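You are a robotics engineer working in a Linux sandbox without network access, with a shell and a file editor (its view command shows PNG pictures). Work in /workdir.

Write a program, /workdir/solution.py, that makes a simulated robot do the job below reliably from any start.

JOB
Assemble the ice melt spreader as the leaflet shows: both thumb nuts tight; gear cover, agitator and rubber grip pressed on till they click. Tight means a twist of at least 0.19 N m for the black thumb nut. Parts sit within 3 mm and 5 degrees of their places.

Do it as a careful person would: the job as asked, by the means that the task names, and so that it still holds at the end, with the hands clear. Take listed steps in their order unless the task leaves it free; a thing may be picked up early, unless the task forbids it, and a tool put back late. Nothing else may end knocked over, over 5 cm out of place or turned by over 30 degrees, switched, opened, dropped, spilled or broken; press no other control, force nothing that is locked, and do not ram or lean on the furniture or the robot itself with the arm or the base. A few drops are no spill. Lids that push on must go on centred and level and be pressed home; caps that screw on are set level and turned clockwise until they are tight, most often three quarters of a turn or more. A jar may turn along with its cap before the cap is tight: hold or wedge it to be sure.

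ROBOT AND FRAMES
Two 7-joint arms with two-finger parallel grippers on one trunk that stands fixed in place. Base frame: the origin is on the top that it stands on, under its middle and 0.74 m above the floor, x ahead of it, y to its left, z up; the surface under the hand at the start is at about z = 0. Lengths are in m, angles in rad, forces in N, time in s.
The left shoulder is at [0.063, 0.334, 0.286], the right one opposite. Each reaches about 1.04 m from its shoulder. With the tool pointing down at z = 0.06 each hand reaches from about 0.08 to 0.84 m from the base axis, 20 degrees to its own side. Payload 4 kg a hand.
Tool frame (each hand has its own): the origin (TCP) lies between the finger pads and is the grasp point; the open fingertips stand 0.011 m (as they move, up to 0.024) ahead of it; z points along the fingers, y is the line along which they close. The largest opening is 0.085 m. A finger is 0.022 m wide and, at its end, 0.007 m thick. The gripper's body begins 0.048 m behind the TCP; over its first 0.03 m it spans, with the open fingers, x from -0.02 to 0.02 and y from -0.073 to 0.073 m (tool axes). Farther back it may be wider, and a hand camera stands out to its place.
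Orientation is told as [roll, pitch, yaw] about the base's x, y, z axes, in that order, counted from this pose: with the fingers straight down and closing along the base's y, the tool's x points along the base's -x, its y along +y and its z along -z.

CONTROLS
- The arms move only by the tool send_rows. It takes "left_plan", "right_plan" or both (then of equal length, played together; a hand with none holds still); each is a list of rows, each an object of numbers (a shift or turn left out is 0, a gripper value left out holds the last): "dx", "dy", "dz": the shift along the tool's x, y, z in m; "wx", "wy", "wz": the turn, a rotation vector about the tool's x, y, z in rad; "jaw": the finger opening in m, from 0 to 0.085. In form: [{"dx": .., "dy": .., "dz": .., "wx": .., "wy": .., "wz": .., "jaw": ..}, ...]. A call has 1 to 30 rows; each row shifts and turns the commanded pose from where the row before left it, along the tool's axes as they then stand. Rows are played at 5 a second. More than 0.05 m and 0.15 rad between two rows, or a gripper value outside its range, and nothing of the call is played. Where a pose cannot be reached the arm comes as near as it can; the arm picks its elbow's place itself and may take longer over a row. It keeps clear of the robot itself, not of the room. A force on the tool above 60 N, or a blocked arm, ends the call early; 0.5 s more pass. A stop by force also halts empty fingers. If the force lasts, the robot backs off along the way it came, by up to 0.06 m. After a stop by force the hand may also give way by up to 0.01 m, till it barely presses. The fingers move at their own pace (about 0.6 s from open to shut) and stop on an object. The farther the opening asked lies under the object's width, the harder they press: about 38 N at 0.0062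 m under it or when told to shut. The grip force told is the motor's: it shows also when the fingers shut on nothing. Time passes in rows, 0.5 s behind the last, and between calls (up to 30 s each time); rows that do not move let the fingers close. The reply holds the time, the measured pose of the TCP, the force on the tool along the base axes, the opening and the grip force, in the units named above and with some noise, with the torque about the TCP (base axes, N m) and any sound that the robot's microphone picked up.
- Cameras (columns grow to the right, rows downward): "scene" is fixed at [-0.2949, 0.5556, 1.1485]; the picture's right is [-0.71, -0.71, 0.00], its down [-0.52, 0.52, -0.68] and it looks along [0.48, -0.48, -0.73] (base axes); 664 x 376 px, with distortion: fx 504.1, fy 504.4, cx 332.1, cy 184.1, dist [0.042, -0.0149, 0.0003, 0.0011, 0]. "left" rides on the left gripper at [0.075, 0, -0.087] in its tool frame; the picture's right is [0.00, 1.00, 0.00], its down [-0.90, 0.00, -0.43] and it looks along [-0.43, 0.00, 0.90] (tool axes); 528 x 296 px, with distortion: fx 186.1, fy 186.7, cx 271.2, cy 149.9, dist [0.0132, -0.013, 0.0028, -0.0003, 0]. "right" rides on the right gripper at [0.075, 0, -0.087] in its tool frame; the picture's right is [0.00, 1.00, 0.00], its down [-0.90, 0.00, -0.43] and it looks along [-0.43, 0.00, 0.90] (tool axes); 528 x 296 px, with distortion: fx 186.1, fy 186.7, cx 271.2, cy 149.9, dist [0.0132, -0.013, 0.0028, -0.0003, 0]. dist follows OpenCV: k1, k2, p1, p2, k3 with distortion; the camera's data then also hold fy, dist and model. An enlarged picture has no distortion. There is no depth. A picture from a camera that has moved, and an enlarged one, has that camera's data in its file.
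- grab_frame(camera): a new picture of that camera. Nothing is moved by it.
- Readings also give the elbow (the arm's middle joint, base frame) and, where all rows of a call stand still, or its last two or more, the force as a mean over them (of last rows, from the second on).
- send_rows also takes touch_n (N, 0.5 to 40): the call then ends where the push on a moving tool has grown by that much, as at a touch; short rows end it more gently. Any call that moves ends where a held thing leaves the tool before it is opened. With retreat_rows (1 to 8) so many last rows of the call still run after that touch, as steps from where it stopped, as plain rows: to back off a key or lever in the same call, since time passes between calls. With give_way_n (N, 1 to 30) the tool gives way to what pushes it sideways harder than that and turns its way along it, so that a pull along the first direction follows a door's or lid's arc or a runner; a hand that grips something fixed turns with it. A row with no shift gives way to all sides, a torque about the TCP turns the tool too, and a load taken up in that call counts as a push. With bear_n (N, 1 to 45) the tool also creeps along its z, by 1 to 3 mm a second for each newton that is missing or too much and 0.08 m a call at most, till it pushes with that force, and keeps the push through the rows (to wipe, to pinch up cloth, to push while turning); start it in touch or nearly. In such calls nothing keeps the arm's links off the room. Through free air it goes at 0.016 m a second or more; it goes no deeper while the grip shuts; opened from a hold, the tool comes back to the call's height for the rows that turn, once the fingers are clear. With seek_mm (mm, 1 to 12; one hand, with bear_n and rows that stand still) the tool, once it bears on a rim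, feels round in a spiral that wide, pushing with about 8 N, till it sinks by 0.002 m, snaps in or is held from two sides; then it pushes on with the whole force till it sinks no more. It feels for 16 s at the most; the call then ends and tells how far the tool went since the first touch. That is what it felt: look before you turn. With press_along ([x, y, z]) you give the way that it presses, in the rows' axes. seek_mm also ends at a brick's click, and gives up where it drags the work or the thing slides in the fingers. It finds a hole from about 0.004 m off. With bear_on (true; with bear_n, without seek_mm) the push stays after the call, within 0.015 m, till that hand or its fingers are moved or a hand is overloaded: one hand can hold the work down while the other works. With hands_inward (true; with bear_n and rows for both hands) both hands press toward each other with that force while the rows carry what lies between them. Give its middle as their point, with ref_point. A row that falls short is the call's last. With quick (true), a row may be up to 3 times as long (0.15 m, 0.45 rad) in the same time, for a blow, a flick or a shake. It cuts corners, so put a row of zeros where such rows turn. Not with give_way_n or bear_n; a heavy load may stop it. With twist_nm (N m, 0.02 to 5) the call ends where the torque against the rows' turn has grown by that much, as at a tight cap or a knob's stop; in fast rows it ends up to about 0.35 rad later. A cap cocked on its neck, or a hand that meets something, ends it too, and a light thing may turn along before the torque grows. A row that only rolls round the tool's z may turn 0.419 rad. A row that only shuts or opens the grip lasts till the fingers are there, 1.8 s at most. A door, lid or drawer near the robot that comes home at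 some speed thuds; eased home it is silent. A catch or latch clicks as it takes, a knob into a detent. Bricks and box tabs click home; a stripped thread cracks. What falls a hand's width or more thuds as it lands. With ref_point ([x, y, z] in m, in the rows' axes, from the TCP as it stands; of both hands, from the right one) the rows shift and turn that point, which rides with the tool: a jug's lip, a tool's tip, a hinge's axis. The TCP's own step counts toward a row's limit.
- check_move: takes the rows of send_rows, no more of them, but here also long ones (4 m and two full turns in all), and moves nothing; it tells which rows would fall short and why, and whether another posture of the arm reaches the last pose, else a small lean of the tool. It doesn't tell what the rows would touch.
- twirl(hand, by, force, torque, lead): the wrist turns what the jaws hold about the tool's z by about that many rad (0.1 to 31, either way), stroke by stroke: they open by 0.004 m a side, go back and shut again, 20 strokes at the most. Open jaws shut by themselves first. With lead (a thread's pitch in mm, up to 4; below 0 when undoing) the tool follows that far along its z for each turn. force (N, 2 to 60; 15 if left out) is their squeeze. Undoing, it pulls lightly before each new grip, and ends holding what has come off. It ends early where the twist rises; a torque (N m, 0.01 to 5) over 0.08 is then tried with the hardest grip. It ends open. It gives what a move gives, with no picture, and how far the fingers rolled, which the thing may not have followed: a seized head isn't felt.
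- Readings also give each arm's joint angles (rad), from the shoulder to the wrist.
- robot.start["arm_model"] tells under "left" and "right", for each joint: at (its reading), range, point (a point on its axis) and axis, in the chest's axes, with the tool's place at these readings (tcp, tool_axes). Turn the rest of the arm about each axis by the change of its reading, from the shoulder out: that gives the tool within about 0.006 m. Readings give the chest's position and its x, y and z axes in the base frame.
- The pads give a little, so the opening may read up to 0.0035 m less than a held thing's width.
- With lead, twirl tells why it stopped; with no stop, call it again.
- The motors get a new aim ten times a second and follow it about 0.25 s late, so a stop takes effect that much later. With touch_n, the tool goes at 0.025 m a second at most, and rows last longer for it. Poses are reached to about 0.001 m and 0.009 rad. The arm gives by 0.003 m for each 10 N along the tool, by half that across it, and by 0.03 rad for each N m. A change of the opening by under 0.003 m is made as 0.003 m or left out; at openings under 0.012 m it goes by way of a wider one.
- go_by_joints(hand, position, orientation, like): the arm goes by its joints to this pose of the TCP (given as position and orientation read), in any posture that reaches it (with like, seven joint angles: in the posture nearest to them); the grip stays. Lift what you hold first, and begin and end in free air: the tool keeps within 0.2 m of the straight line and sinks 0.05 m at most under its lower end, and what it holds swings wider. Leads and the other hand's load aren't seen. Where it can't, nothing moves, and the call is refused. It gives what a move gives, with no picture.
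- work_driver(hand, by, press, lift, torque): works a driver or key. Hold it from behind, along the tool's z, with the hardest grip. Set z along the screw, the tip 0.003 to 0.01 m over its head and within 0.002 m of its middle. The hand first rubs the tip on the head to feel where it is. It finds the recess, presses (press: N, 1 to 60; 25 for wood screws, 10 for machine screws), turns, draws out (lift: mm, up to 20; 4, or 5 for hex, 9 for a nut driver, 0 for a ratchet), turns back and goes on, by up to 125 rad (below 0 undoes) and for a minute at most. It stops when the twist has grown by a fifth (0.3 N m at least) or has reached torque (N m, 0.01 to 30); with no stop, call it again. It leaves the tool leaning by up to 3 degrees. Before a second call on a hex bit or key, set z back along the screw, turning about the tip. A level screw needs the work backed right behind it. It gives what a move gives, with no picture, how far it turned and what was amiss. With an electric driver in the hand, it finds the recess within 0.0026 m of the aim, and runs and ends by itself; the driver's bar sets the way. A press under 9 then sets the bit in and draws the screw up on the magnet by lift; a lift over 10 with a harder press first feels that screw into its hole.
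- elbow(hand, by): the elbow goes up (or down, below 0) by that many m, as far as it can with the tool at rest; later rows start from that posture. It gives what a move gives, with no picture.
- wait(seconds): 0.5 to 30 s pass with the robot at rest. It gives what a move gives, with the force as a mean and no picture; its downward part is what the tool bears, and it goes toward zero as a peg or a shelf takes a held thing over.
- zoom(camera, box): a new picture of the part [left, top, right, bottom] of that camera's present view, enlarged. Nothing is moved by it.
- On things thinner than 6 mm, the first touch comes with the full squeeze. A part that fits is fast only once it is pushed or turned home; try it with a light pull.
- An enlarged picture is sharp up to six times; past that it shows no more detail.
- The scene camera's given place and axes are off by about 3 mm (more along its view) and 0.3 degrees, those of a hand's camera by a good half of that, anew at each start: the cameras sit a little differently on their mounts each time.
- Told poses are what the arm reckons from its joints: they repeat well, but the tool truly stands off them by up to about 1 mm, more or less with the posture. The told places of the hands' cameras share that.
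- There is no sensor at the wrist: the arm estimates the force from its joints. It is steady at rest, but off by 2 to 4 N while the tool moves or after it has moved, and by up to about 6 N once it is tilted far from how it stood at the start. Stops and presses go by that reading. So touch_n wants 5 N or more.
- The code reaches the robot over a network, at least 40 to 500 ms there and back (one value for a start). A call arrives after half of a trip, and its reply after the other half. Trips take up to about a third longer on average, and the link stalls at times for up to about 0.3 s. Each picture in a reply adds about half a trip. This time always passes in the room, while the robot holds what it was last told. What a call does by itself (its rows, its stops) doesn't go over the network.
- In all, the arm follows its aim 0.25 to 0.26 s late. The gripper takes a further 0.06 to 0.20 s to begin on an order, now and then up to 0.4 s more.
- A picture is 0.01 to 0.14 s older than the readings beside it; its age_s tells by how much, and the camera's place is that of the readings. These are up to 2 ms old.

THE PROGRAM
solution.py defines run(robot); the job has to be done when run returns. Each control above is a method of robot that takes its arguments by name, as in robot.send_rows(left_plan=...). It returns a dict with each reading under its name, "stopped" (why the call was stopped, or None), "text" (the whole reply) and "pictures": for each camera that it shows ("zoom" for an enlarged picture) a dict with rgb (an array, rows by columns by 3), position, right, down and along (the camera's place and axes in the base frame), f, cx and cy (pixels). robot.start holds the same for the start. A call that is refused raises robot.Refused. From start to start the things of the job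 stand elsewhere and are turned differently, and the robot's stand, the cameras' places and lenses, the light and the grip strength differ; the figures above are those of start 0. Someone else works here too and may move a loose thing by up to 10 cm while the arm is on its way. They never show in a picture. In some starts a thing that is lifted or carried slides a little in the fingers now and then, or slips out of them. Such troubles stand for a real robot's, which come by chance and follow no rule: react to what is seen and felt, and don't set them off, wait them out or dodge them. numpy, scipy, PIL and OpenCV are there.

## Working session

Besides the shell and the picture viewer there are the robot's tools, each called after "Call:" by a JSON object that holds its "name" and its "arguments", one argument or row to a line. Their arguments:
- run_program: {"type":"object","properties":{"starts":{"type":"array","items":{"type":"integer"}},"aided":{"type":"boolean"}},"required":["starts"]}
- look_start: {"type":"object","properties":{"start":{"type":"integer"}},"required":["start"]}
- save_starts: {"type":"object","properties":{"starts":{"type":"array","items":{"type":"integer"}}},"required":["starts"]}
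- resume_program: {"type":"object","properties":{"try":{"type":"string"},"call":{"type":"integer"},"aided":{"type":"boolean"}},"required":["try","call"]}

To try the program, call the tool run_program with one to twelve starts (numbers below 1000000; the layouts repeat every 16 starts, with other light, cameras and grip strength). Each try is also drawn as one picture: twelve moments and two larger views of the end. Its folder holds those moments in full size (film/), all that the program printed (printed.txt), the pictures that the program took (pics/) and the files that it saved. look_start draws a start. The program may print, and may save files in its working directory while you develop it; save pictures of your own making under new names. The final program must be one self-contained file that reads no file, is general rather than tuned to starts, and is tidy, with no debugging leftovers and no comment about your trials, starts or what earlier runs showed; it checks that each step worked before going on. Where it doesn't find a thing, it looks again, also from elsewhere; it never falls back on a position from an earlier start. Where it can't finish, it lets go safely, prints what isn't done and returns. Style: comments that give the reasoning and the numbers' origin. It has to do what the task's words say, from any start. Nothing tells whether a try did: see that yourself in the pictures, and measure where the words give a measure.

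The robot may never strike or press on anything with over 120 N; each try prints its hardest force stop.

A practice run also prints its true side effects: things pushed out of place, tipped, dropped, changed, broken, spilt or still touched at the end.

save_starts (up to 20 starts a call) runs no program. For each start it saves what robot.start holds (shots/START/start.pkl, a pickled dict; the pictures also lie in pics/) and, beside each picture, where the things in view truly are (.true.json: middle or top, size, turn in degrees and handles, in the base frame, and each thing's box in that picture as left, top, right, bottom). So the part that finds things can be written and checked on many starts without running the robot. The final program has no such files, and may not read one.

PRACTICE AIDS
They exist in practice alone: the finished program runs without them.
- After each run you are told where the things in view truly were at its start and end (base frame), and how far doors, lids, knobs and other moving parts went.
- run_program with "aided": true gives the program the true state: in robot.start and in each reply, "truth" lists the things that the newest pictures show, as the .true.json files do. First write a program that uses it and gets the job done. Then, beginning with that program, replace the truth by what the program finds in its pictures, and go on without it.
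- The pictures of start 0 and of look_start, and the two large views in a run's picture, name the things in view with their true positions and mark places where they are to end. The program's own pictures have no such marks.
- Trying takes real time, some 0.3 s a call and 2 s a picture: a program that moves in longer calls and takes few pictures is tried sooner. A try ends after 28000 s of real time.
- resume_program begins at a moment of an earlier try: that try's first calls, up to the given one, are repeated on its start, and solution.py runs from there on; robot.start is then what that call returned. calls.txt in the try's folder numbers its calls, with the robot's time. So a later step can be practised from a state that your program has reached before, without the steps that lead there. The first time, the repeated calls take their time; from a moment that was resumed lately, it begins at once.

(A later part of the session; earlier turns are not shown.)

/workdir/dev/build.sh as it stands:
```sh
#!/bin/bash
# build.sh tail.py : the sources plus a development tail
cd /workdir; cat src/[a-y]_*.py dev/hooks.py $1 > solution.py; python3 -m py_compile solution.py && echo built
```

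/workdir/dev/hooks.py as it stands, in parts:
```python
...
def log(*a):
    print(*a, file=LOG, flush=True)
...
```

View /tmp/a.png

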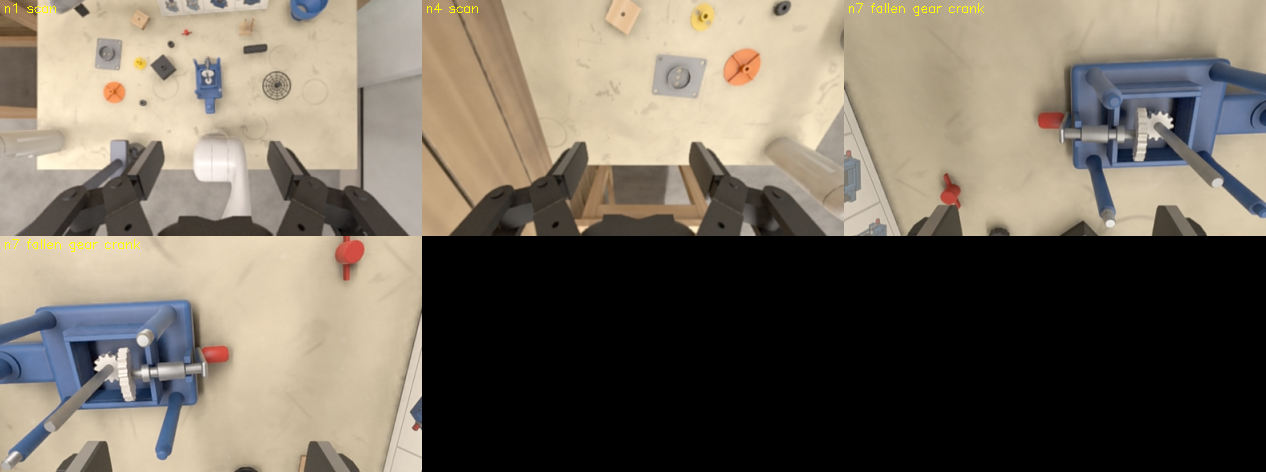

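```bash
cd /workdir && dev/build.sh dev/tail0.py && cp -r src bak/src_u2 && cat > dev/sum.sh <<'EOF'
#!/bin/bash
# sum.sh NNN : mishaps and warnings of a batch
for d in /workdir/runs/$1_start*; do echo "$(basename $d): leant $(grep -c leant $d/log.txt) refused $(grep -c REFUSED $d/log.txt) $(tr '\n' ' ' < $d/printed.txt | sed 's/Mishap: the //g; s/black thumb //g' | cut -c1-400)"; done
EOF
chmod +x dev/sum.sh; du -sh runs; df -h /workdir | tail -1
```

```text
built
8.7G	runs
/dev/vda        252G   11G   71G  13% /
```

Call:
{"name": "run_program", "arguments": {
  "starts": [336,337,338,339,340,341,342,343,344,345,346,347]
}}

```text
start 336: the program ran to its end; ended at 1901 s after 786 calls; force stops 0; side effects: none; picture: runs/080_start336/film.png
truly, at the start (base frame, m): spreader body middle [0.309, -0.196, 0.061], turned -92.0 degrees; gear spindle middle [0.467, -0.07, 0.064], turned -58.0 degrees; gear crank middle [0.263, -0.377, 0.025], turned 137.0 degrees; spinner disc middle [0.167, 0.142, 0.011], turned 95.0 degrees; hopper deck middle [0.501, 0.118, 0.009], turned 27.0 degrees; flow disc middle [0.347, -0.012, 0.01], turned 160.0 degrees; hopper middle [0.523, -0.592, 0.04], turned 112.0 degrees; lump sieve middle [0.305, -0.511, 0.012], turned -122.0 degrees; gear cover middle [0.242, 0.029, 0.018], turned 12.0 degrees; black thumb nut middle [0.502, -0.167, 0.008], turned 109.0 degrees; black thumb nut middle [0.139, -0.34, 0.008], turned -110.0 degrees; agitator middle [0.432, -0.142, 0.009], turned -160.0 degrees; rubber grip middle [0.216, -0.149, 0.015], turned -89.0 degrees; crank rest middle [0.46, -0.397, 0.027], turned -90.0 degrees; spindle holder middle [0.467, -0.07, 0.008], turned -58.0 degrees; spreader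 leaflet middle [0.633, -0.212, 0.133], turned -90.0 degrees
truly, at the end (base frame, m): spreader body middle [0.308, -0.197, 0.061], turned -94.0 degrees; gear spindle middle [0.306, -0.222, 0.084], turned -94.0 degrees; gear crank middle [0.302, -0.282, 0.038], turned -94.0 degrees; spinner disc middle [0.306, -0.223, 0.097], turned -93.0 degrees; hopper deck middle [0.306, -0.222, 0.118], turned -94.0 degrees; flow disc middle [0.306, -0.223, 0.123], turned -93.0 degrees; hopper middle [0.307, -0.222, 0.154], turned -39.0 degrees; lump sieve middle [0.307, -0.221, 0.184], turned -64.0 degrees; gear cover middle [0.306, -0.229, 0.068], turned -94.0 degrees; black thumb nut middle [0.27, -0.168, 0.121], turned -152.0 degrees; black thumb nut middle [0.342, -0.277, 0.121], turned 7.0 degrees; agitator middle [0.306, -0.223, 0.142], turned 86.0 degrees; rubber grip middle [0.313, -0.119, 0.073], turned 41.0 degrees; spindle holder middle [0.467, -0.07, 0.008], turned -58.0 degrees; crank rest middle [0.46, -0.397, 0.027], turned -90.0 degrees; spreader leaflet middle [0.633, -0.212, 0.133], turned -90.0 degrees
Mishap: the flow disc has slipped out.
Mishap: the lump sieve is turned.
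The spreader is assembled.

start 337: the program ran to its end; ended at 1593 s after 696 calls; force stops 0; side effects: none; picture: runs/080_start337/film.png
truly, at the start (base frame, m): spreader body middle [0.43, -0.114, 0.061], turned 8.0 degrees; gear spindle middle [0.377, 0.18, 0.064], turned -91.0 degrees; gear crank middle [0.511, -0.264, 0.038], turned -86.0 degrees; spinner disc middle [0.336, 0.417, 0.011], turned -147.0 degrees; hopper deck middle [0.522, 0.261, 0.009], turned -8.0 degrees; flow disc middle [0.397, 0.038, 0.01], turned -37.0 degrees; hopper middle [0.571, -0.444, 0.04], turned -81.0 degrees; lump sieve middle [0.304, -0.509, 0.012], turned -154.0 degrees; gear cover middle [0.163, -0.013, 0.018], turned -54.0 degrees; black thumb nut middle [0.306, -0.009, 0.008], turned -158.0 degrees; black thumb nut middle [0.142, 0.163, 0.008], turned -104.0 degrees; agitator middle [0.222, -0.186, 0.009], turned 98.0 degrees; rubber grip middle [0.383, -0.334, 0.015], turned 41.0 degrees; spreader leaflet middle [0.666, -0.036, 0.133], turned -91.0 degrees; spindle holder middle [0.377, 0.18, 0.008], turned -91.0 degrees; crank rest middle [0.51, -0.251, 0.027], turned -86.0 degrees
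truly, at the end (base frame, m): spreader body middle [0.428, -0.114, 0.061], turned 5.0 degrees; gear spindle middle [0.454, -0.111, 0.084], turned 66.0 degrees; gear crank middle [0.514, -0.106, 0.038], turned 5.0 degrees; spinner disc middle [0.455, -0.111, 0.097], turned 7.0 degrees; hopper deck middle [0.454, -0.111, 0.118], turned -175.0 degrees; flow disc middle [0.455, -0.111, 0.123], turned 6.0 degrees; hopper middle [0.454, -0.11, 0.154], turned -150.0 degrees; lump sieve middle [0.455, -0.111, 0.184], turned 5.0 degrees; gear cover middle [0.461, -0.111, 0.068], turned 5.0 degrees; black thumb nut middle [0.406, -0.156, 0.121], turned 97.0 degrees; black thumb nut middle [0.502, -0.067, 0.121], turned -72.0 degrees; agitator middle [0.454, -0.111, 0.142], turned -174.0 degrees; rubber grip middle [0.351, -0.121, 0.073], turned -171.0 degrees; spreader leaflet middle [0.666, -0.036, 0.133], turned -91.0 degrees; spindle holder middle [0.377, 0.18, 0.008], turned -91.0 degrees
The spreader is assembled.

start 338: the program ran to its end; ended at 447 s after 296 calls; force stops 0; side effects: spread nut0 is still touched; picture: runs/080_start338/film.png
truly, at the start (base frame, m): spreader body middle [0.373, -0.178, 0.061], turned 136.0 degrees; gear spindle middle [0.338, 0.029, 0.064], turned -47.0 degrees; gear crank middle [0.445, -0.347, 0.025], turned 31.0 degrees; spinner disc middle [0.071, 0.172, 0.011], turned -86.0 degrees; hopper deck middle [0.218, 0.238, 0.009], turned 158.0 degrees; flow disc middle [0.075, -0.097, 0.01], turned -39.0 degrees; hopper middle [0.688, -0.429, 0.04], turned 83.0 degrees; lump sieve middle [0.49, -0.629, 0.012], turned 161.0 degrees; gear cover middle [0.217, -0.021, 0.018], turned 88.0 degrees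; black thumb nut middle [0.099, -0.189, 0.008], turned 57.0 degrees; black thumb nut middle [0.142, -0.063, 0.008], turned 25.0 degrees; agitator middle [0.369, -0.409, 0.009], turned -137.0 degrees; rubber grip middle [0.219, -0.361, 0.015], turned 9.0 degrees; spreader leaflet middle [0.526, 0.064, 0.133], turned -47.0 degrees; spindle holder middle [0.338, 0.029, 0.008], turned -47.0 degrees; crank rest middle [0.606, -0.238, 0.027], turned -45.0 degrees
truly, at the end (base frame, m): spreader body middle [0.354, -0.185, 0.061], turned 157.0 degrees; gear spindle middle [0.33, -0.175, 0.084], turned 108.0 degrees; gear crank middle [0.275, -0.152, 0.038], turned 158.0 degrees; spinner disc middle [0.33, -0.175, 0.097], turned -114.0 degrees; hopper deck middle [0.331, -0.175, 0.119], turned -23.0 degrees; flow disc middle [0.075, -0.097, 0.01], turned -39.0 degrees; hopper middle [0.688, -0.429, 0.04], turned 83.0 degrees; lump sieve middle [0.49, -0.629, 0.012], turned 161.0 degrees; gear cover middle [0.323, -0.172, 0.068], turned 157.0 degrees; black thumb nut middle [0.331, -0.115, 0.086], turned 174.0 degrees; black thumb nut middle [0.142, -0.063, 0.008], turned 25.0 degrees; agitator middle [0.369, -0.409, 0.009], turned -137.0 degrees; rubber grip middle [0.219, -0.361, 0.015], turned 9.0 degrees; spindle holder middle [0.337, 0.029, 0.008], turned -47.0 degrees; spreader leaflet middle [0.526, 0.064, 0.133], turned -47.0 degrees; crank rest middle [0.606, -0.238, 0.027], turned -45.0 degrees
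Mishap: the spinner disc is turned.
Mishap: the black thumb nut has slid in the fingers.
Mishap: the left arm was blocked.
Mishap: the left arm was blocked.
Mishap: the left arm was blocked.
Mishap: the left arm was blocked.
Mishap: the left arm was blocked.
Mishap: the left arm was blocked.
Mishap: the left arm was blocked.
Mishap: the left arm was blocked.
Mishap: the left arm was blocked.
Mishap: the left arm was blocked.
Mishap: the left arm was blocked.
Given up, as the left arm was blocked. Not fitted: black thumb nut, black thumb nut, flow disc, agitator, rubber grip, hopper, lump sieve.

start 339: the program ran to its end; ended at 1401 s after 693 calls; force stops 0; side effects: none; picture: runs/080_start339/film.png
truly, at the start (base frame, m): spreader body middle [0.379, 0.228, 0.061], turned 114.0 degrees; gear spindle middle [0.451, 0.389, 0.064], turned -85.0 degrees; gear crank middle [0.385, -0.115, 0.025], turned 107.0 degrees; spinner disc middle [0.228, 0.533, 0.011], turned 73.0 degrees; hopper deck middle [0.403, 0.622, 0.009], turned 61.0 degrees; flow disc middle [0.299, 0.38, 0.01], turned -178.0 degrees; hopper middle [0.623, -0.199, 0.04], turned -109.0 degrees; lump sieve middle [0.221, -0.289, 0.012], turned -26.0 degrees; gear cover middle [0.149, 0.178, 0.018], turned 155.0 degrees; black thumb nut middle [0.152, -0.002, 0.008], turned 133.0 degrees; black thumb nut middle [0.211, 0.319, 0.008], turned 116.0 degrees; agitator middle [0.519, 0.053, 0.009], turned 11.0 degrees; rubber grip middle [0.481, -0.264, 0.015], turned -5.0 degrees; crank rest middle [0.51, -0.047, 0.027], turned -90.0 degrees; spindle holder middle [0.451, 0.389, 0.008], turned -85.0 degrees; spreader leaflet middle [0.671, 0.138, 0.133], turned -90.0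 degrees
truly, at the end (base frame, m): spreader body middle [0.377, 0.23, 0.061], turned 88.0 degrees; gear spindle middle [0.377, 0.256, 0.084], turned -122.0 degrees; gear crank middle [0.38, 0.315, 0.038], turned 88.0 degrees; spinner disc middle [0.378, 0.256, 0.097], turned -2.0 degrees; hopper deck middle [0.378, 0.256, 0.118], turned 88.0 degrees; flow disc middle [0.378, 0.255, 0.123], turned 88.0 degrees; hopper middle [0.378, 0.256, 0.154], turned -68.0 degrees; lump sieve middle [0.378, 0.256, 0.184], turned -122.0 degrees; gear cover middle [0.378, 0.263, 0.068], turned 88.0 degrees; black thumb nut middle [0.339, 0.309, 0.121], turned -154.0 degrees; black thumb nut middle [0.416, 0.202, 0.121], turned 166.0 degrees; agitator middle [0.377, 0.255, 0.142], turned 88.0 degrees; rubber grip middle [0.374, 0.152, 0.073], turned -61.0 degrees; spindle holder middle [0.451, 0.389, 0.008], turned -85.0 degrees; spreader leaflet middle [0.671, 0.138, 0.133], turned -90.0 degrees; crank rest middle [0.51, -0.047, 0.027], turned -90.0 degrees
The spreader is assembled.

start 340: the program ran to its end; ended at 1512 s after 715 calls; force stops 0; side effects: none; picture: runs/080_start340/film.png
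truly, at the start (base frame, m): spreader body middle [0.238, -0.208, 0.061], turned -72.0 degrees; gear spindle middle [0.33, -0.027, 0.064], turned -62.0 degrees; gear crank middle [0.302, -0.45, 0.025], turned -95.0 degrees; spinner disc middle [0.184, 0.219, 0.011], turned -11.0 degrees; hopper deck middle [0.561, 0.274, 0.009], turned 30.0 degrees; flow disc middle [0.428, -0.103, 0.01], turned 106.0 degrees; hopper middle [0.551, -0.564, 0.04], turned -131.0 degrees; lump sieve middle [0.073, -0.501, 0.012], turned -97.0 degrees; gear cover middle [0.16, 0.045, 0.018], turned 141.0 degrees; black thumb nut middle [0.287, 0.097, 0.008], turned 122.0 degrees; black thumb nut middle [0.196, -0.06, 0.008], turned -76.0 degrees; rubber grip middle [0.179, -0.372, 0.015], turned -7.0 degrees; spreader leaflet middle [0.618, -0.143, 0.133], turned -86.0 degrees; crank rest middle [0.46, -0.297, 0.027], turned -90.0 degrees; spindle holder middle [0.33, -0.027, 0.008], turned -62.0 degrees
truly, at the end (base frame, m): spreader body middle [0.24, -0.208, 0.061], turned -73.0 degrees; gear spindle middle [0.248, -0.233, 0.084], turned 107.0 degrees; gear crank middle [0.266, -0.29, 0.038], turned -72.0 degrees; spinner disc middle [0.248, -0.233, 0.097], turned 18.0 degrees; hopper deck middle [0.248, -0.233, 0.118], turned -73.0 degrees; flow disc middle [0.248, -0.233, 0.123], turned 107.0 degrees; hopper middle [0.248, -0.232, 0.154], turned 112.0 degrees; lump sieve middle [0.248, -0.233, 0.184], turned 18.0 degrees; gear cover middle [0.25, -0.239, 0.068], turned -73.0 degrees; black thumb nut middle [0.194, -0.195, 0.121], turned 76.0 degrees; black thumb nut middle [0.302, -0.27, 0.121], turned -153.0 degrees; agitator middle [0.248, -0.233, 0.142], turned 107.0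 degrees; rubber grip middle [0.217, -0.134, 0.073], turned 62.0 degrees; crank rest middle [0.46, -0.297, 0.027], turned -90.0 degrees; spindle holder middle [0.33, -0.027, 0.008], turned -62.0 degrees; spreader leaflet middle [0.618, -0.143, 0.133], turned -86.0 degrees
The spreader is assembled.

start 341: the program ran to its end; ended at 1002 s after 496 calls; force stops 0; side effects: none; picture: runs/080_start341/film.png
truly, at the start (base frame, m): spreader body middle [0.435, -0.201, 0.061], turned -7.0 degrees; gear spindle middle [0.418, -0.022, 0.064], turned -97.0 degrees; gear crank middle [0.28, -0.361, 0.025], turned 149.0 degrees; spinner disc middle [0.144, 0.155, 0.011], turned 155.0 degrees; hopper deck middle [0.544, 0.219, 0.009], turned 157.0 degrees; flow disc middle [0.531, 0.076, 0.01], turned -96.0 degrees; hopper middle [0.532, -0.491, 0.04], turned -143.0 degrees; lump sieve middle [0.22, -0.561, 0.012], turned 21.0 degrees; gear cover middle [0.228, -0.222, 0.018], turned -151.0 degrees; black thumb nut middle [0.306, -0.067, 0.008], turned 127.0 degrees; black thumb nut middle [0.384, -0.354, 0.008], turned -28.0 degrees; agitator middle [0.399, -0.522, 0.009], turned -8.0 degrees; rubber grip middle [0.133, -0.103, 0.015], turned 7.0 degrees; spreader leaflet middle [0.682, -0.164, 0.133], turned -90.0 degrees; spindle holder middle [0.418, -0.022, 0.008], turned -97.0 degrees; crank rest middle [0.51, -0.347, 0.027], turned -90.0 degrees
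truly, at the end (base frame, m): spreader body middle [0.435, -0.2, 0.061], turned -8.0 degrees; gear spindle middle [0.46, -0.203, 0.084], turned 52.0 degrees; spinner disc middle [0.46, -0.204, 0.097], turned 173.0 degrees; hopper deck middle [0.46, -0.204, 0.119], turned 172.0 degrees; flow disc middle [0.531, 0.076, 0.01], turned -96.0 degrees; hopper middle [0.532, -0.491, 0.04], turned -143.0 degrees; lump sieve middle [0.22, -0.561, 0.012], turned 21.0 degrees; gear cover middle [0.467, -0.205, 0.068], turned -8.0 degrees; black thumb nut middle [0.306, -0.067, 0.008], turned 127.0 degrees; black thumb nut middle [0.379, -0.159, 0.013], turned -160.0 degrees; agitator middle [0.399, -0.522, 0.009], turned -8.0 degrees; rubber grip middle [0.133, -0.103, 0.015], turned 7.0 degrees; spindle holder middle [0.418, -0.022, 0.008], turned -97.0 degrees; crank rest middle [0.51, -0.347, 0.027], turned -90.0 degrees; spreader leaflet middle [0.682, -0.164, 0.133], turned -90.0 degrees
Mishap: the gear spindle is turned.
Mishap: the spinner disc is turned.
Mishap: the black thumb nut is not where it was.
Mishap: the black thumb nut has slipped out.
Mishap: no hand can right the black thumb nut.
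Mishap: no hand can right the black thumb nut.
Mishap: no hand can right the black thumb nut.
Mishap: no hand can right the black thumb nut.
Mishap: no hand can right the black thumb nut.
Mishap: no hand can right the black thumb nut.
Mishap: no hand can right the black thumb nut.
Mishap: no hand can right the black thumb nut.
Mishap: no hand can right the black thumb nut.
Mishap: no hand can right the black thumb nut.
Given up, as no hand can right the black thumb nut. Not fitted: black thumb nut, black thumb nut, flow disc, agitator, rubber grip, hopper, lump sieve.

start 342: the program ran to its end; ended at 1859 s after 835 calls; force stops 0; side effects: none; picture: runs/080_start342/film.png
truly, at the start (base frame, m): spreader body middle [0.341, 0.303, 0.061], turned -4.0 degrees; gear spindle middle [0.477, 0.43, 0.064], turned -100.0 degrees; gear crank middle [0.593, -0.037, 0.025], turned 82.0 degrees; spinner disc middle [0.301, 0.458, 0.011], turned 40.0 degrees; hopper deck middle [0.479, 0.574, 0.009], turned -114.0 degrees; flow disc middle [0.178, 0.39, 0.01], turned -130.0 degrees; hopper middle [0.559, -0.173, 0.04], turned -86.0 degrees; lump sieve middle [0.145, 0.028, 0.012], turned 26.0 degrees; gear cover middle [0.131, 0.547, 0.018], turned -100.0 degrees; black thumb nut middle [0.354, 0.102, 0.008], turned -63.0 degrees; black thumb nut middle [0.439, 0.16, 0.008], turned -57.0 degrees; agitator middle [0.283, 0.164, 0.009], turned 55.0 degrees; rubber grip middle [0.41, -0.008, 0.015], turned 111.0 degrees; spindle holder middle [0.477, 0.43, 0.008], turned -100.0 degrees; crank rest middle [0.51, 0.053, 0.027], turned -90.0 degrees; spreader leaflet middle [0.661, 0.266, 0.133], turned -88.0 degrees
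truly, at the end (base frame, m): spreader body middle [0.342, 0.305, 0.061], turned -4.0 degrees; gear crank middle [0.428, 0.299, 0.038], turned -4.0 degrees; spinner disc middle [0.368, 0.303, 0.097], turned -4.0 degrees; hopper deck middle [0.368, 0.303, 0.118], turned 176.0 degrees; flow disc middle [0.369, 0.303, 0.123], turned 175.0 degrees; hopper middle [0.368, 0.303, 0.154], turned 132.0 degrees; lump sieve middle [0.368, 0.304, 0.184], turned 86.0 degrees; gear cover middle [0.375, 0.303, 0.068], turned -4.0 degrees; black thumb nut middle [0.313, 0.267, 0.121], turned -52.0 degrees; black thumb nut middle [0.423, 0.339, 0.121], turned -99.0 degrees; agitator middle [0.368, 0.303, 0.142], turned -6.0 degrees; rubber grip middle [0.264, 0.31, 0.073], turned -143.0 degrees; spindle holder middle [0.477, 0.43, 0.008], turned -100.0 degrees; spreader leaflet middle [0.661, 0.266, 0.133], turned -88.0 degrees; crank rest middle [0.51, 0.053, 0.027], turned -90.0 degrees
Mishap: the gear cover has slipped out.
Mishap: the right arm finds no free way.
Mishap: the right arm finds no free way.
The spreader is assembled.

start 343: the program ran to its end; ended at 1645 s after 805 calls; force stops 0; side effects: none; picture: runs/080_start343/film.png
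truly, at the start (base frame, m): spreader body middle [0.368, -0.236, 0.061], turned 46.0 degrees; gear spindle middle [0.31, 0.03, 0.064], turned -46.0 degrees; gear crank middle [0.481, -0.384, 0.025], turned 32.0 degrees; spinner disc middle [0.071, 0.079, 0.011], turned 46.0 degrees; hopper deck middle [0.16, 0.234, 0.009], turned 84.0 degrees; flow disc middle [0.214, 0.003, 0.01], turned -92.0 degrees; hopper middle [0.701, -0.313, 0.04], turned -144.0 degrees; lump sieve middle [0.419, -0.518, 0.012], turned -164.0 degrees; gear cover middle [0.128, -0.053, 0.018], turned 142.0 degrees; black thumb nut middle [0.428, -0.305, 0.008], turned 22.0 degrees; black thumb nut middle [0.167, -0.287, 0.008], turned -32.0 degrees; agitator middle [0.347, -0.056, 0.009], turned 58.0 degrees; rubber grip middle [0.235, -0.207, 0.015], turned 100.0 degrees; spreader leaflet middle [0.507, 0.081, 0.133], turned -50.0 degrees; crank rest middle [0.535, -0.168, 0.027], turned -45.0 degrees; spindle holder middle [0.31, 0.03, 0.008], turned -46.0 degrees
truly, at the end (base frame, m): spreader body middle [0.366, -0.23, 0.061], turned 43.0 degrees; gear spindle middle [0.385, -0.213, 0.084], turned -77.0 degrees; gear crank middle [0.429, -0.172, 0.038], turned 42.0 degrees; spinner disc middle [0.385, -0.212, 0.097], turned 43.0 degrees; hopper deck middle [0.385, -0.213, 0.118], turned -137.0 degrees; flow disc middle [0.385, -0.212, 0.123], turned -138.0 degrees; hopper middle [0.385, -0.213, 0.154], turned 45.0 degrees; lump sieve middle [0.385, -0.213, 0.184], turned -107.0 degrees; gear cover middle [0.39, -0.208, 0.068], turned 43.0 degrees; black thumb nut middle [0.374, -0.277, 0.121], turned 10.0 degrees; black thumb nut middle [0.396, -0.148, 0.121], turned 153.0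 degrees; agitator middle [0.385, -0.213, 0.142], turned 43.0 degrees; rubber grip middle [0.309, -0.283, 0.073], turned -92.0 degrees; crank rest middle [0.535, -0.168, 0.027], turned -45.0 degrees; spreader leaflet middle [0.507, 0.081, 0.133], turned -50.0 degrees; spindle holder middle [0.309, 0.03, 0.008], turned -46.0 degrees
Mishap: the spinner disc has slipped out.
Mishap: the hopper deck has slipped out.
Mishap: the flow disc is not where it was.
The spreader is assembled.

start 344: the program ran to its end; ended at 1352 s after 673 calls; force stops 0; side effects: none; picture: runs/080_start344/film.png
truly, at the start (base frame, m): spreader body middle [0.4, -0.126, 0.061], turned 60.0 degrees; gear spindle middle [0.259, 0.079, 0.064], turned -11.0 degrees; gear crank middle [0.652, -0.151, 0.038], turned -42.0 degrees; spinner disc middle [0.214, -0.038, 0.011], turned 120.0 degrees; hopper deck middle [0.228, 0.262, 0.009], turned -122.0 degrees; flow disc middle [0.189, -0.16, 0.01], turned -36.0 degrees; hopper middle [0.53, -0.308, 0.04], turned 169.0 degrees; lump sieve middle [0.237, -0.413, 0.012], turned 33.0 degrees; gear cover middle [0.211, -0.259, 0.018], turned -144.0 degrees; black thumb nut middle [0.169, 0.046, 0.008], turned 26.0 degrees; black thumb nut middle [0.347, 0.039, 0.008], turned -102.0 degrees; agitator middle [0.477, -0.429, 0.009], turned -39.0 degrees; rubber grip middle [0.793, -0.18, 0.015], turned -105.0 degrees; spreader leaflet middle [0.53, 0.138, 0.133], turned -45.0 degrees; spindle holder middle [0.259, 0.079, 0.008], turned -11.0 degrees; crank rest middle [0.642, -0.142, 0.027], turned -42.0 degrees
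truly, at the end (base frame, m): spreader body middle [0.4, -0.125, 0.061], turned 61.0 degrees; gear spindle middle [0.413, -0.102, 0.084], turned -29.0 degrees; gear crank middle [0.442, -0.05, 0.038], turned 61.0 degrees; spinner disc middle [0.413, -0.102, 0.097], turned 61.0 degrees; hopper deck middle [0.413, -0.102, 0.118], turned 61.0 degrees; flow disc middle [0.413, -0.102, 0.123], turned -118.0 degrees; hopper middle [0.414, -0.102, 0.154], turned -145.0 degrees; lump sieve middle [0.413, -0.102, 0.184], turned 61.0 degrees; gear cover middle [0.416, -0.096, 0.068], turned 61.0 degrees; black thumb nut middle [0.403, -0.037, 0.121], turned 18.0 degrees; black thumb nut middle [0.423, -0.167, 0.121], turned -132.0 degrees; agitator middle [0.413, -0.102, 0.142], turned 61.0 degrees; rubber grip middle [0.363, -0.193, 0.073], turned -61.0 degrees; spreader leaflet middle [0.53, 0.138, 0.133], turned -45.0 degrees; crank rest middle [0.642, -0.142, 0.027], turned -42.0 degrees; spindle holder middle [0.259, 0.079, 0.008], turned -11.0 degrees
The spreader is assembled.

start 345: the program ran to its end; ended at 1420 s after 711 calls; force stops 0; side effects: none; picture: runs/080_start345/film.png
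truly, at the start (base frame, m): spreader body middle [0.353, -0.068, 0.061], turned 4.0 degrees; gear spindle middle [0.465, 0.05, 0.064], turned -124.0 degrees; gear crank middle [0.324, -0.373, 0.025], turned -153.0 degrees; spinner disc middle [0.235, 0.106, 0.011], turned -106.0 degrees; hopper deck middle [0.535, 0.25, 0.009], turned -144.0 degrees; flow disc middle [0.369, 0.186, 0.01], turned 39.0 degrees; hopper middle [0.542, -0.5, 0.04], turned -125.0 degrees; lump sieve middle [0.192, -0.513, 0.012], turned -13.0 degrees; gear cover middle [0.177, -0.13, 0.018], turned 79.0 degrees; black thumb nut middle [0.527, -0.076, 0.008], turned 162.0 degrees; black thumb nut middle [0.485, -0.17, 0.008], turned 38.0 degrees; agitator middle [0.459, -0.241, 0.009], turned -176.0 degrees; rubber grip middle [0.284, -0.17, 0.015], turned 2.0 degrees; crank rest middle [0.51, -0.297, 0.027], turned -90.0 degrees; spreader leaflet middle [0.674, -0.1, 0.133], turned -90.0 degrees; spindle holder middle [0.465, 0.05, 0.008], turned -124.0 degrees
truly, at the end (base frame, m): spreader body middle [0.352, -0.066, 0.061], turned 2.0 degrees; gear spindle middle [0.378, -0.065, 0.084], turned -59.0 degrees; gear crank middle [0.438, -0.063, 0.038], turned 2.0 degrees; spinner disc middle [0.378, -0.065, 0.097], turned -178.0 degrees; hopper deck middle [0.378, -0.066, 0.118], turned 2.0 degrees; flow disc middle [0.379, -0.065, 0.123], turned 179.0 degrees; hopper middle [0.378, -0.066, 0.154], turned 11.0 degrees; lump sieve middle [0.379, -0.066, 0.184], turned 1.0 degrees; gear cover middle [0.385, -0.065, 0.068], turned 2.0 degrees; black thumb nut middle [0.429, -0.024, 0.121], turned -131.0 degrees; black thumb nut middle [0.327, -0.107, 0.121], turned -12.0 degrees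; agitator middle [0.378, -0.065, 0.142], turned -178.0 degrees; rubber grip middle [0.274, -0.068, 0.073], turned -180.0 degrees; spindle holder middle [0.465, 0.05, 0.008], turned -124.0 degrees; spreader leaflet middle [0.674, -0.1, 0.133], turned -90.0 degrees; crank rest middle [0.51, -0.297, 0.027], turned -90.0 degrees
Mishap: the rubber grip lies the other way round.
Mishap: the hopper is not where it was.
Mishap: the lump sieve is turned.
The spreader is assembled.

start 346: the program ran to its end; ended at 1957 s after 800 calls; force stops 0; side effects: none; picture: runs/080_start346/film.png
truly, at the start (base frame, m): spreader body middle [0.4, -0.168, 0.061], turned -109.0 degrees; gear spindle middle [0.503, 0.039, 0.064], turned -86.0 degrees; gear crank middle [0.199, -0.24, 0.025], turned 175.0 degrees; spinner disc middle [0.221, 0.18, 0.011], turned 71.0 degrees; hopper deck middle [0.406, 0.196, 0.009], turned 63.0 degrees; flow disc middle [0.229, -0.009, 0.01], turned 118.0 degrees; hopper middle [0.634, -0.573, 0.04], turned 59.0 degrees; lump sieve middle [0.36, -0.553, 0.012], turned 31.0 degrees; gear cover middle [0.402, 0.003, 0.018], turned 26.0 degrees; black thumb nut middle [0.374, -0.342, 0.008], turned -139.0 degrees; black thumb nut middle [0.181, -0.164, 0.008], turned 174.0 degrees; agitator middle [0.241, -0.37, 0.009], turned 122.0 degrees; rubber grip middle [0.475, -0.227, 0.015], turned 14.0 degrees; spreader leaflet middle [0.663, -0.104, 0.133], turned -90.0 degrees; spindle holder middle [0.503, 0.039, 0.008], turned -86.0 degrees; crank rest middle [0.51, -0.347, 0.027], turned -90.0 degrees
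truly, at the end (base frame, m): spreader body middle [0.399, -0.169, 0.061], turned -111.0 degrees; gear spindle middle [0.39, -0.193, 0.084], turned 69.0 degrees; gear crank middle [0.369, -0.249, 0.038], turned -110.0 degrees; spinner disc middle [0.39, -0.193, 0.097], turned -111.0 degrees; hopper deck middle [0.391, -0.192, 0.118], turned -111.0 degrees; flow disc middle [0.391, -0.193, 0.123], turned 68.0 degrees; hopper middle [0.39, -0.192, 0.154], turned -66.0 degrees; lump sieve middle [0.39, -0.193, 0.184], turned 100.0 degrees; gear cover middle [0.387, -0.199, 0.068], turned -111.0 degrees; black thumb nut middle [0.371, -0.13, 0.121], turned 73.0 degrees; black thumb nut middle [0.409, -0.256, 0.121], turned 128.0 degrees; agitator middle [0.39, -0.193, 0.142], turned -110.0 degrees; rubber grip middle [0.427, -0.096, 0.073], turned 114.0 degrees; crank rest middle [0.51, -0.347, 0.027], turned -90.0 degrees; spreader leaflet middle [0.663, -0.104, 0.133], turned -90.0 degrees; spindle holder middle [0.503, 0.039, 0.008], turned -86.0 degrees
Mishap: the agitator has slipped out.
The spreader is assembled.

start 347: the program ran to its end; ended at 1492 s after 722 calls; force stops 0; side effects: none; picture: runs/080_start347/film.png
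truly, at the start (base frame, m): spreader body middle [0.44, 0.129, 0.061], turned 118.0 degrees; gear spindle middle [0.499, 0.389, 0.064], turned -72.0 degrees; gear crank middle [0.458, -0.052, 0.038], turned -69.0 degrees; spinner disc middle [0.206, 0.519, 0.011], turned 6.0 degrees; hopper deck middle [0.575, 0.587, 0.009], turned -111.0 degrees; flow disc middle [0.261, 0.406, 0.01], turned 63.0 degrees; hopper middle [0.461, -0.27, 0.04], turned -90.0 degrees; lump sieve middle [0.24, 0.022, 0.012], turned 89.0 degrees; gear cover middle [0.227, 0.278, 0.018], turned 73.0 degrees; black thumb nut middle [0.307, 0.169, 0.008], turned -27.0 degrees; black thumb nut middle [0.377, -0.017, 0.008], turned 126.0 degrees; agitator middle [0.33, -0.186, 0.009], turned -79.0 degrees; rubber grip middle [0.209, 0.161, 0.015], turned 164.0 degrees; spindle holder middle [0.499, 0.389, 0.008], turned -72.0 degrees; crank rest middle [0.453, -0.04, 0.027], turned -69.0 degrees; spreader leaflet middle [0.667, 0.135, 0.133], turned -89.0 degrees
truly, at the end (base frame, m): spreader body middle [0.439, 0.13, 0.061], turned 115.0 degrees; gear crank middle [0.402, 0.207, 0.038], turned 115.0 degrees; spinner disc middle [0.428, 0.154, 0.097], turned -63.0 degrees; hopper deck middle [0.428, 0.154, 0.118], turned -65.0 degrees; flow disc middle [0.428, 0.154, 0.123], turned 117.0 degrees; hopper middle [0.428, 0.154, 0.154], turned 142.0 degrees; lump sieve middle [0.428, 0.153, 0.184], turned 115.0 degrees; gear cover middle [0.425, 0.16, 0.068], turned 116.0 degrees; black thumb nut middle [0.486, 0.124, 0.121], turned -63.0 degrees; black thumb nut middle [0.369, 0.183, 0.121], turned 159.0 degrees; agitator middle [0.427, 0.154, 0.142], turned 115.0 degrees; rubber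 grip middle [0.472, 0.06, 0.073], turned -79.0 degrees; spreader leaflet middle [0.667, 0.135, 0.133], turned -89.0 degrees; crank rest middle [0.453, -0.04, 0.027], turned -69.0 degrees; spindle holder middle [0.499, 0.389, 0.008], turned -72.0 degrees
Mishap: the hopper deck is not where it was.
Mishap: the right arm finds no free way.
The spreader is assembled.
```

```bash
cd /workdir; dev/sum.sh 080 | cut -c1-60; grep -vE '^  File|^    |^$|^Traceback|^<run' runs/080_start338/log.txt | awk '/== black thumb nut/{p=1} p' | head -42 | cut -c1-250
```

```text
080_start336: leant 0 refused 1 flow disc has slipped out. l
080_start337: leant 0 refused 0 The spreader is assembled. 
080_start338: leant 2 refused 0 spinner disc is turned. nut 
080_start339: leant 0 refused 0 The spreader is assembled. 
080_start340: leant 0 refused 0 The spreader is assembled. 
080_start341: leant 0 refused 0 gear spindle is turned. spin
080_start342: leant 0 refused 25 gear cover has slipped out.
080_start343: leant 0 refused 0 spinner disc has slipped out
080_start344: leant 0 refused 0 The spreader is assembled. 
080_start345: leant 0 refused 0 rubber grip lies the other w
080_start346: leant 0 refused 0 agitator has slipped out. Th
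080_start347: leant 0 refused 0 hopper deck is not where it 
== black thumb nut: left, tilt 0 cost 1.2
  [258] t388 r go_by_joints  p 309.2 -295.5 394.5 F 1 1 -1 Tz -0.03 w 85.3  
  [259] t392 r go_by_joints  p 110.6 -342.1 490.8 F 1 -1 -2 Tz 0.06 w 85.3  
  [260] t393 l go_by_joints  p 110.4 314.6 491.1 F -0 1 1 Tz 0.16 w 85.3  
  [261] t397 l go_by_joints  p 281.0 62.3 417.1 F -1 1 -0 Tz 0.21 w 85.3  
  [262] t402 l go_by_joints  p 98.7 -188.6 117.3 F -1 0 -1 Tz 0.29 w 85.3  
  [263] t403 l send_rows  p 98.9 -188.6 117.3 F -1 0 -1 Tz 0.29 w 43.7  
n87 black thumb nut s0.89 d 0.3 -0.3 -0.3 r -0.1 -0.0 -0.0
  [266] t408 l send_rows {'touch_n': 8} p 98.8 -188.6 61.9 F -1 -2 -1 Tz 0.38 w 43.7  
n88 black thumb nut s0.86 d -0.1 -0.1 -0.4 r -0.1 -0.1 -0.0
  [268] t411 l send_rows {'touch_n': 8} p 98.8 -188.6 27.0 F -2 1 -1 Tz 0.18 w 43.7  
n89 black thumb nut s0.88 d -0.1 -0.1 -0.1 r -0.1 0.0 -0.3
  [270] t413 l send_rows  p 98.8 -188.7 27.0 F -2 1 -2 Tz 0.18 w 25.2  
width 25.2 of 25.0
n90 gripped s0.90 d -0.2 0.1 0.0 r -0.4 -0.0 -0.1
  [273] t416 l send_rows  p 99.1 -188.6 46.9 F -2 1 -1 Tz 0.03 w 25.2  
  [274] t417 l send_rows  p 98.8 -188.5 117.2 F -1 0 -1 Tz 0.10 w 25.2  
  [275] t424 l go_by_joints  p 410.1 -150.4 277.3 F -2 0 -1 Tz 0.09 w 25.2  
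  [276] t426 l go_by_joints  p 409.7 -150.3 166.5 F -1 -0 -2 Tz 0.16 w 25.2  
n91 hold SLID s0.78 d -1.4 0.0 -4.6 r 0.8 -9.2 0.3
MISHAP the black thumb nut has slid in the fingers Traceback (most recent call last):
  [279] t429 l send_rows  p 408.9 -149.8 207.6 F -0 -1 -2 Tz 0.03 w 25.2  
  [280] t434 l go_by_joints  p 400.4 -38.7 168.6 F -1 -1 -2 Tz 0.38 w 25.2  
  [281] t435 l go_by_joints  p 399.9 -38.7 118.8 F 0 2 0 Tz 0.16 w 25.2  
n92 hold SLID s0.76 d -0.8 0.1 -0.9 r -0.9 -18.2 -1.1
  [284] t440 l send_rows {'touch_n': 8} p 386.3 -51.0 71.8 F -6 -10 4 Tz 0.35 w 25.2 stopped in row 13 (left hand): the arm was blocked (upper arm on something outside) {'the left upper arm leant on something, up to 113 N': '', 'hardest press of base
MISHAP the left arm was blocked Traceback (most recent call last):
MISHAP the left arm was blocked Traceback (most recent call last):
MISHAP the left arm was blocked Traceback (most recent call last):
MISHAP the left arm was blocked Traceback (most recent call last):
MISHAP the left arm was blocked Traceback (most recent call last):
MISHAP the left arm was blocked Traceback (most recent call last):
MISHAP the left arm was blocked Traceback (most recent call last):
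MISHAP the left arm was blocked Traceback (most recent call last):
MISHAP the left arm was blocked Traceback (most recent call last):
MISHAP the left arm was blocked Traceback (most recent call last):
MISHAP the left arm was blocked Traceback (most recent call last):
  [296] t447 l send_rows {'touch_n': 6} p 331.8 -107.1 100.2 F 2 4 -4 Tz 0.23 w 25.2 stopped in row 1 (left hand): the arm was blocked (upper arm on something outside) {'the left upper arm leant on something, up to 71 N': '', 'hardest press of base, 
```

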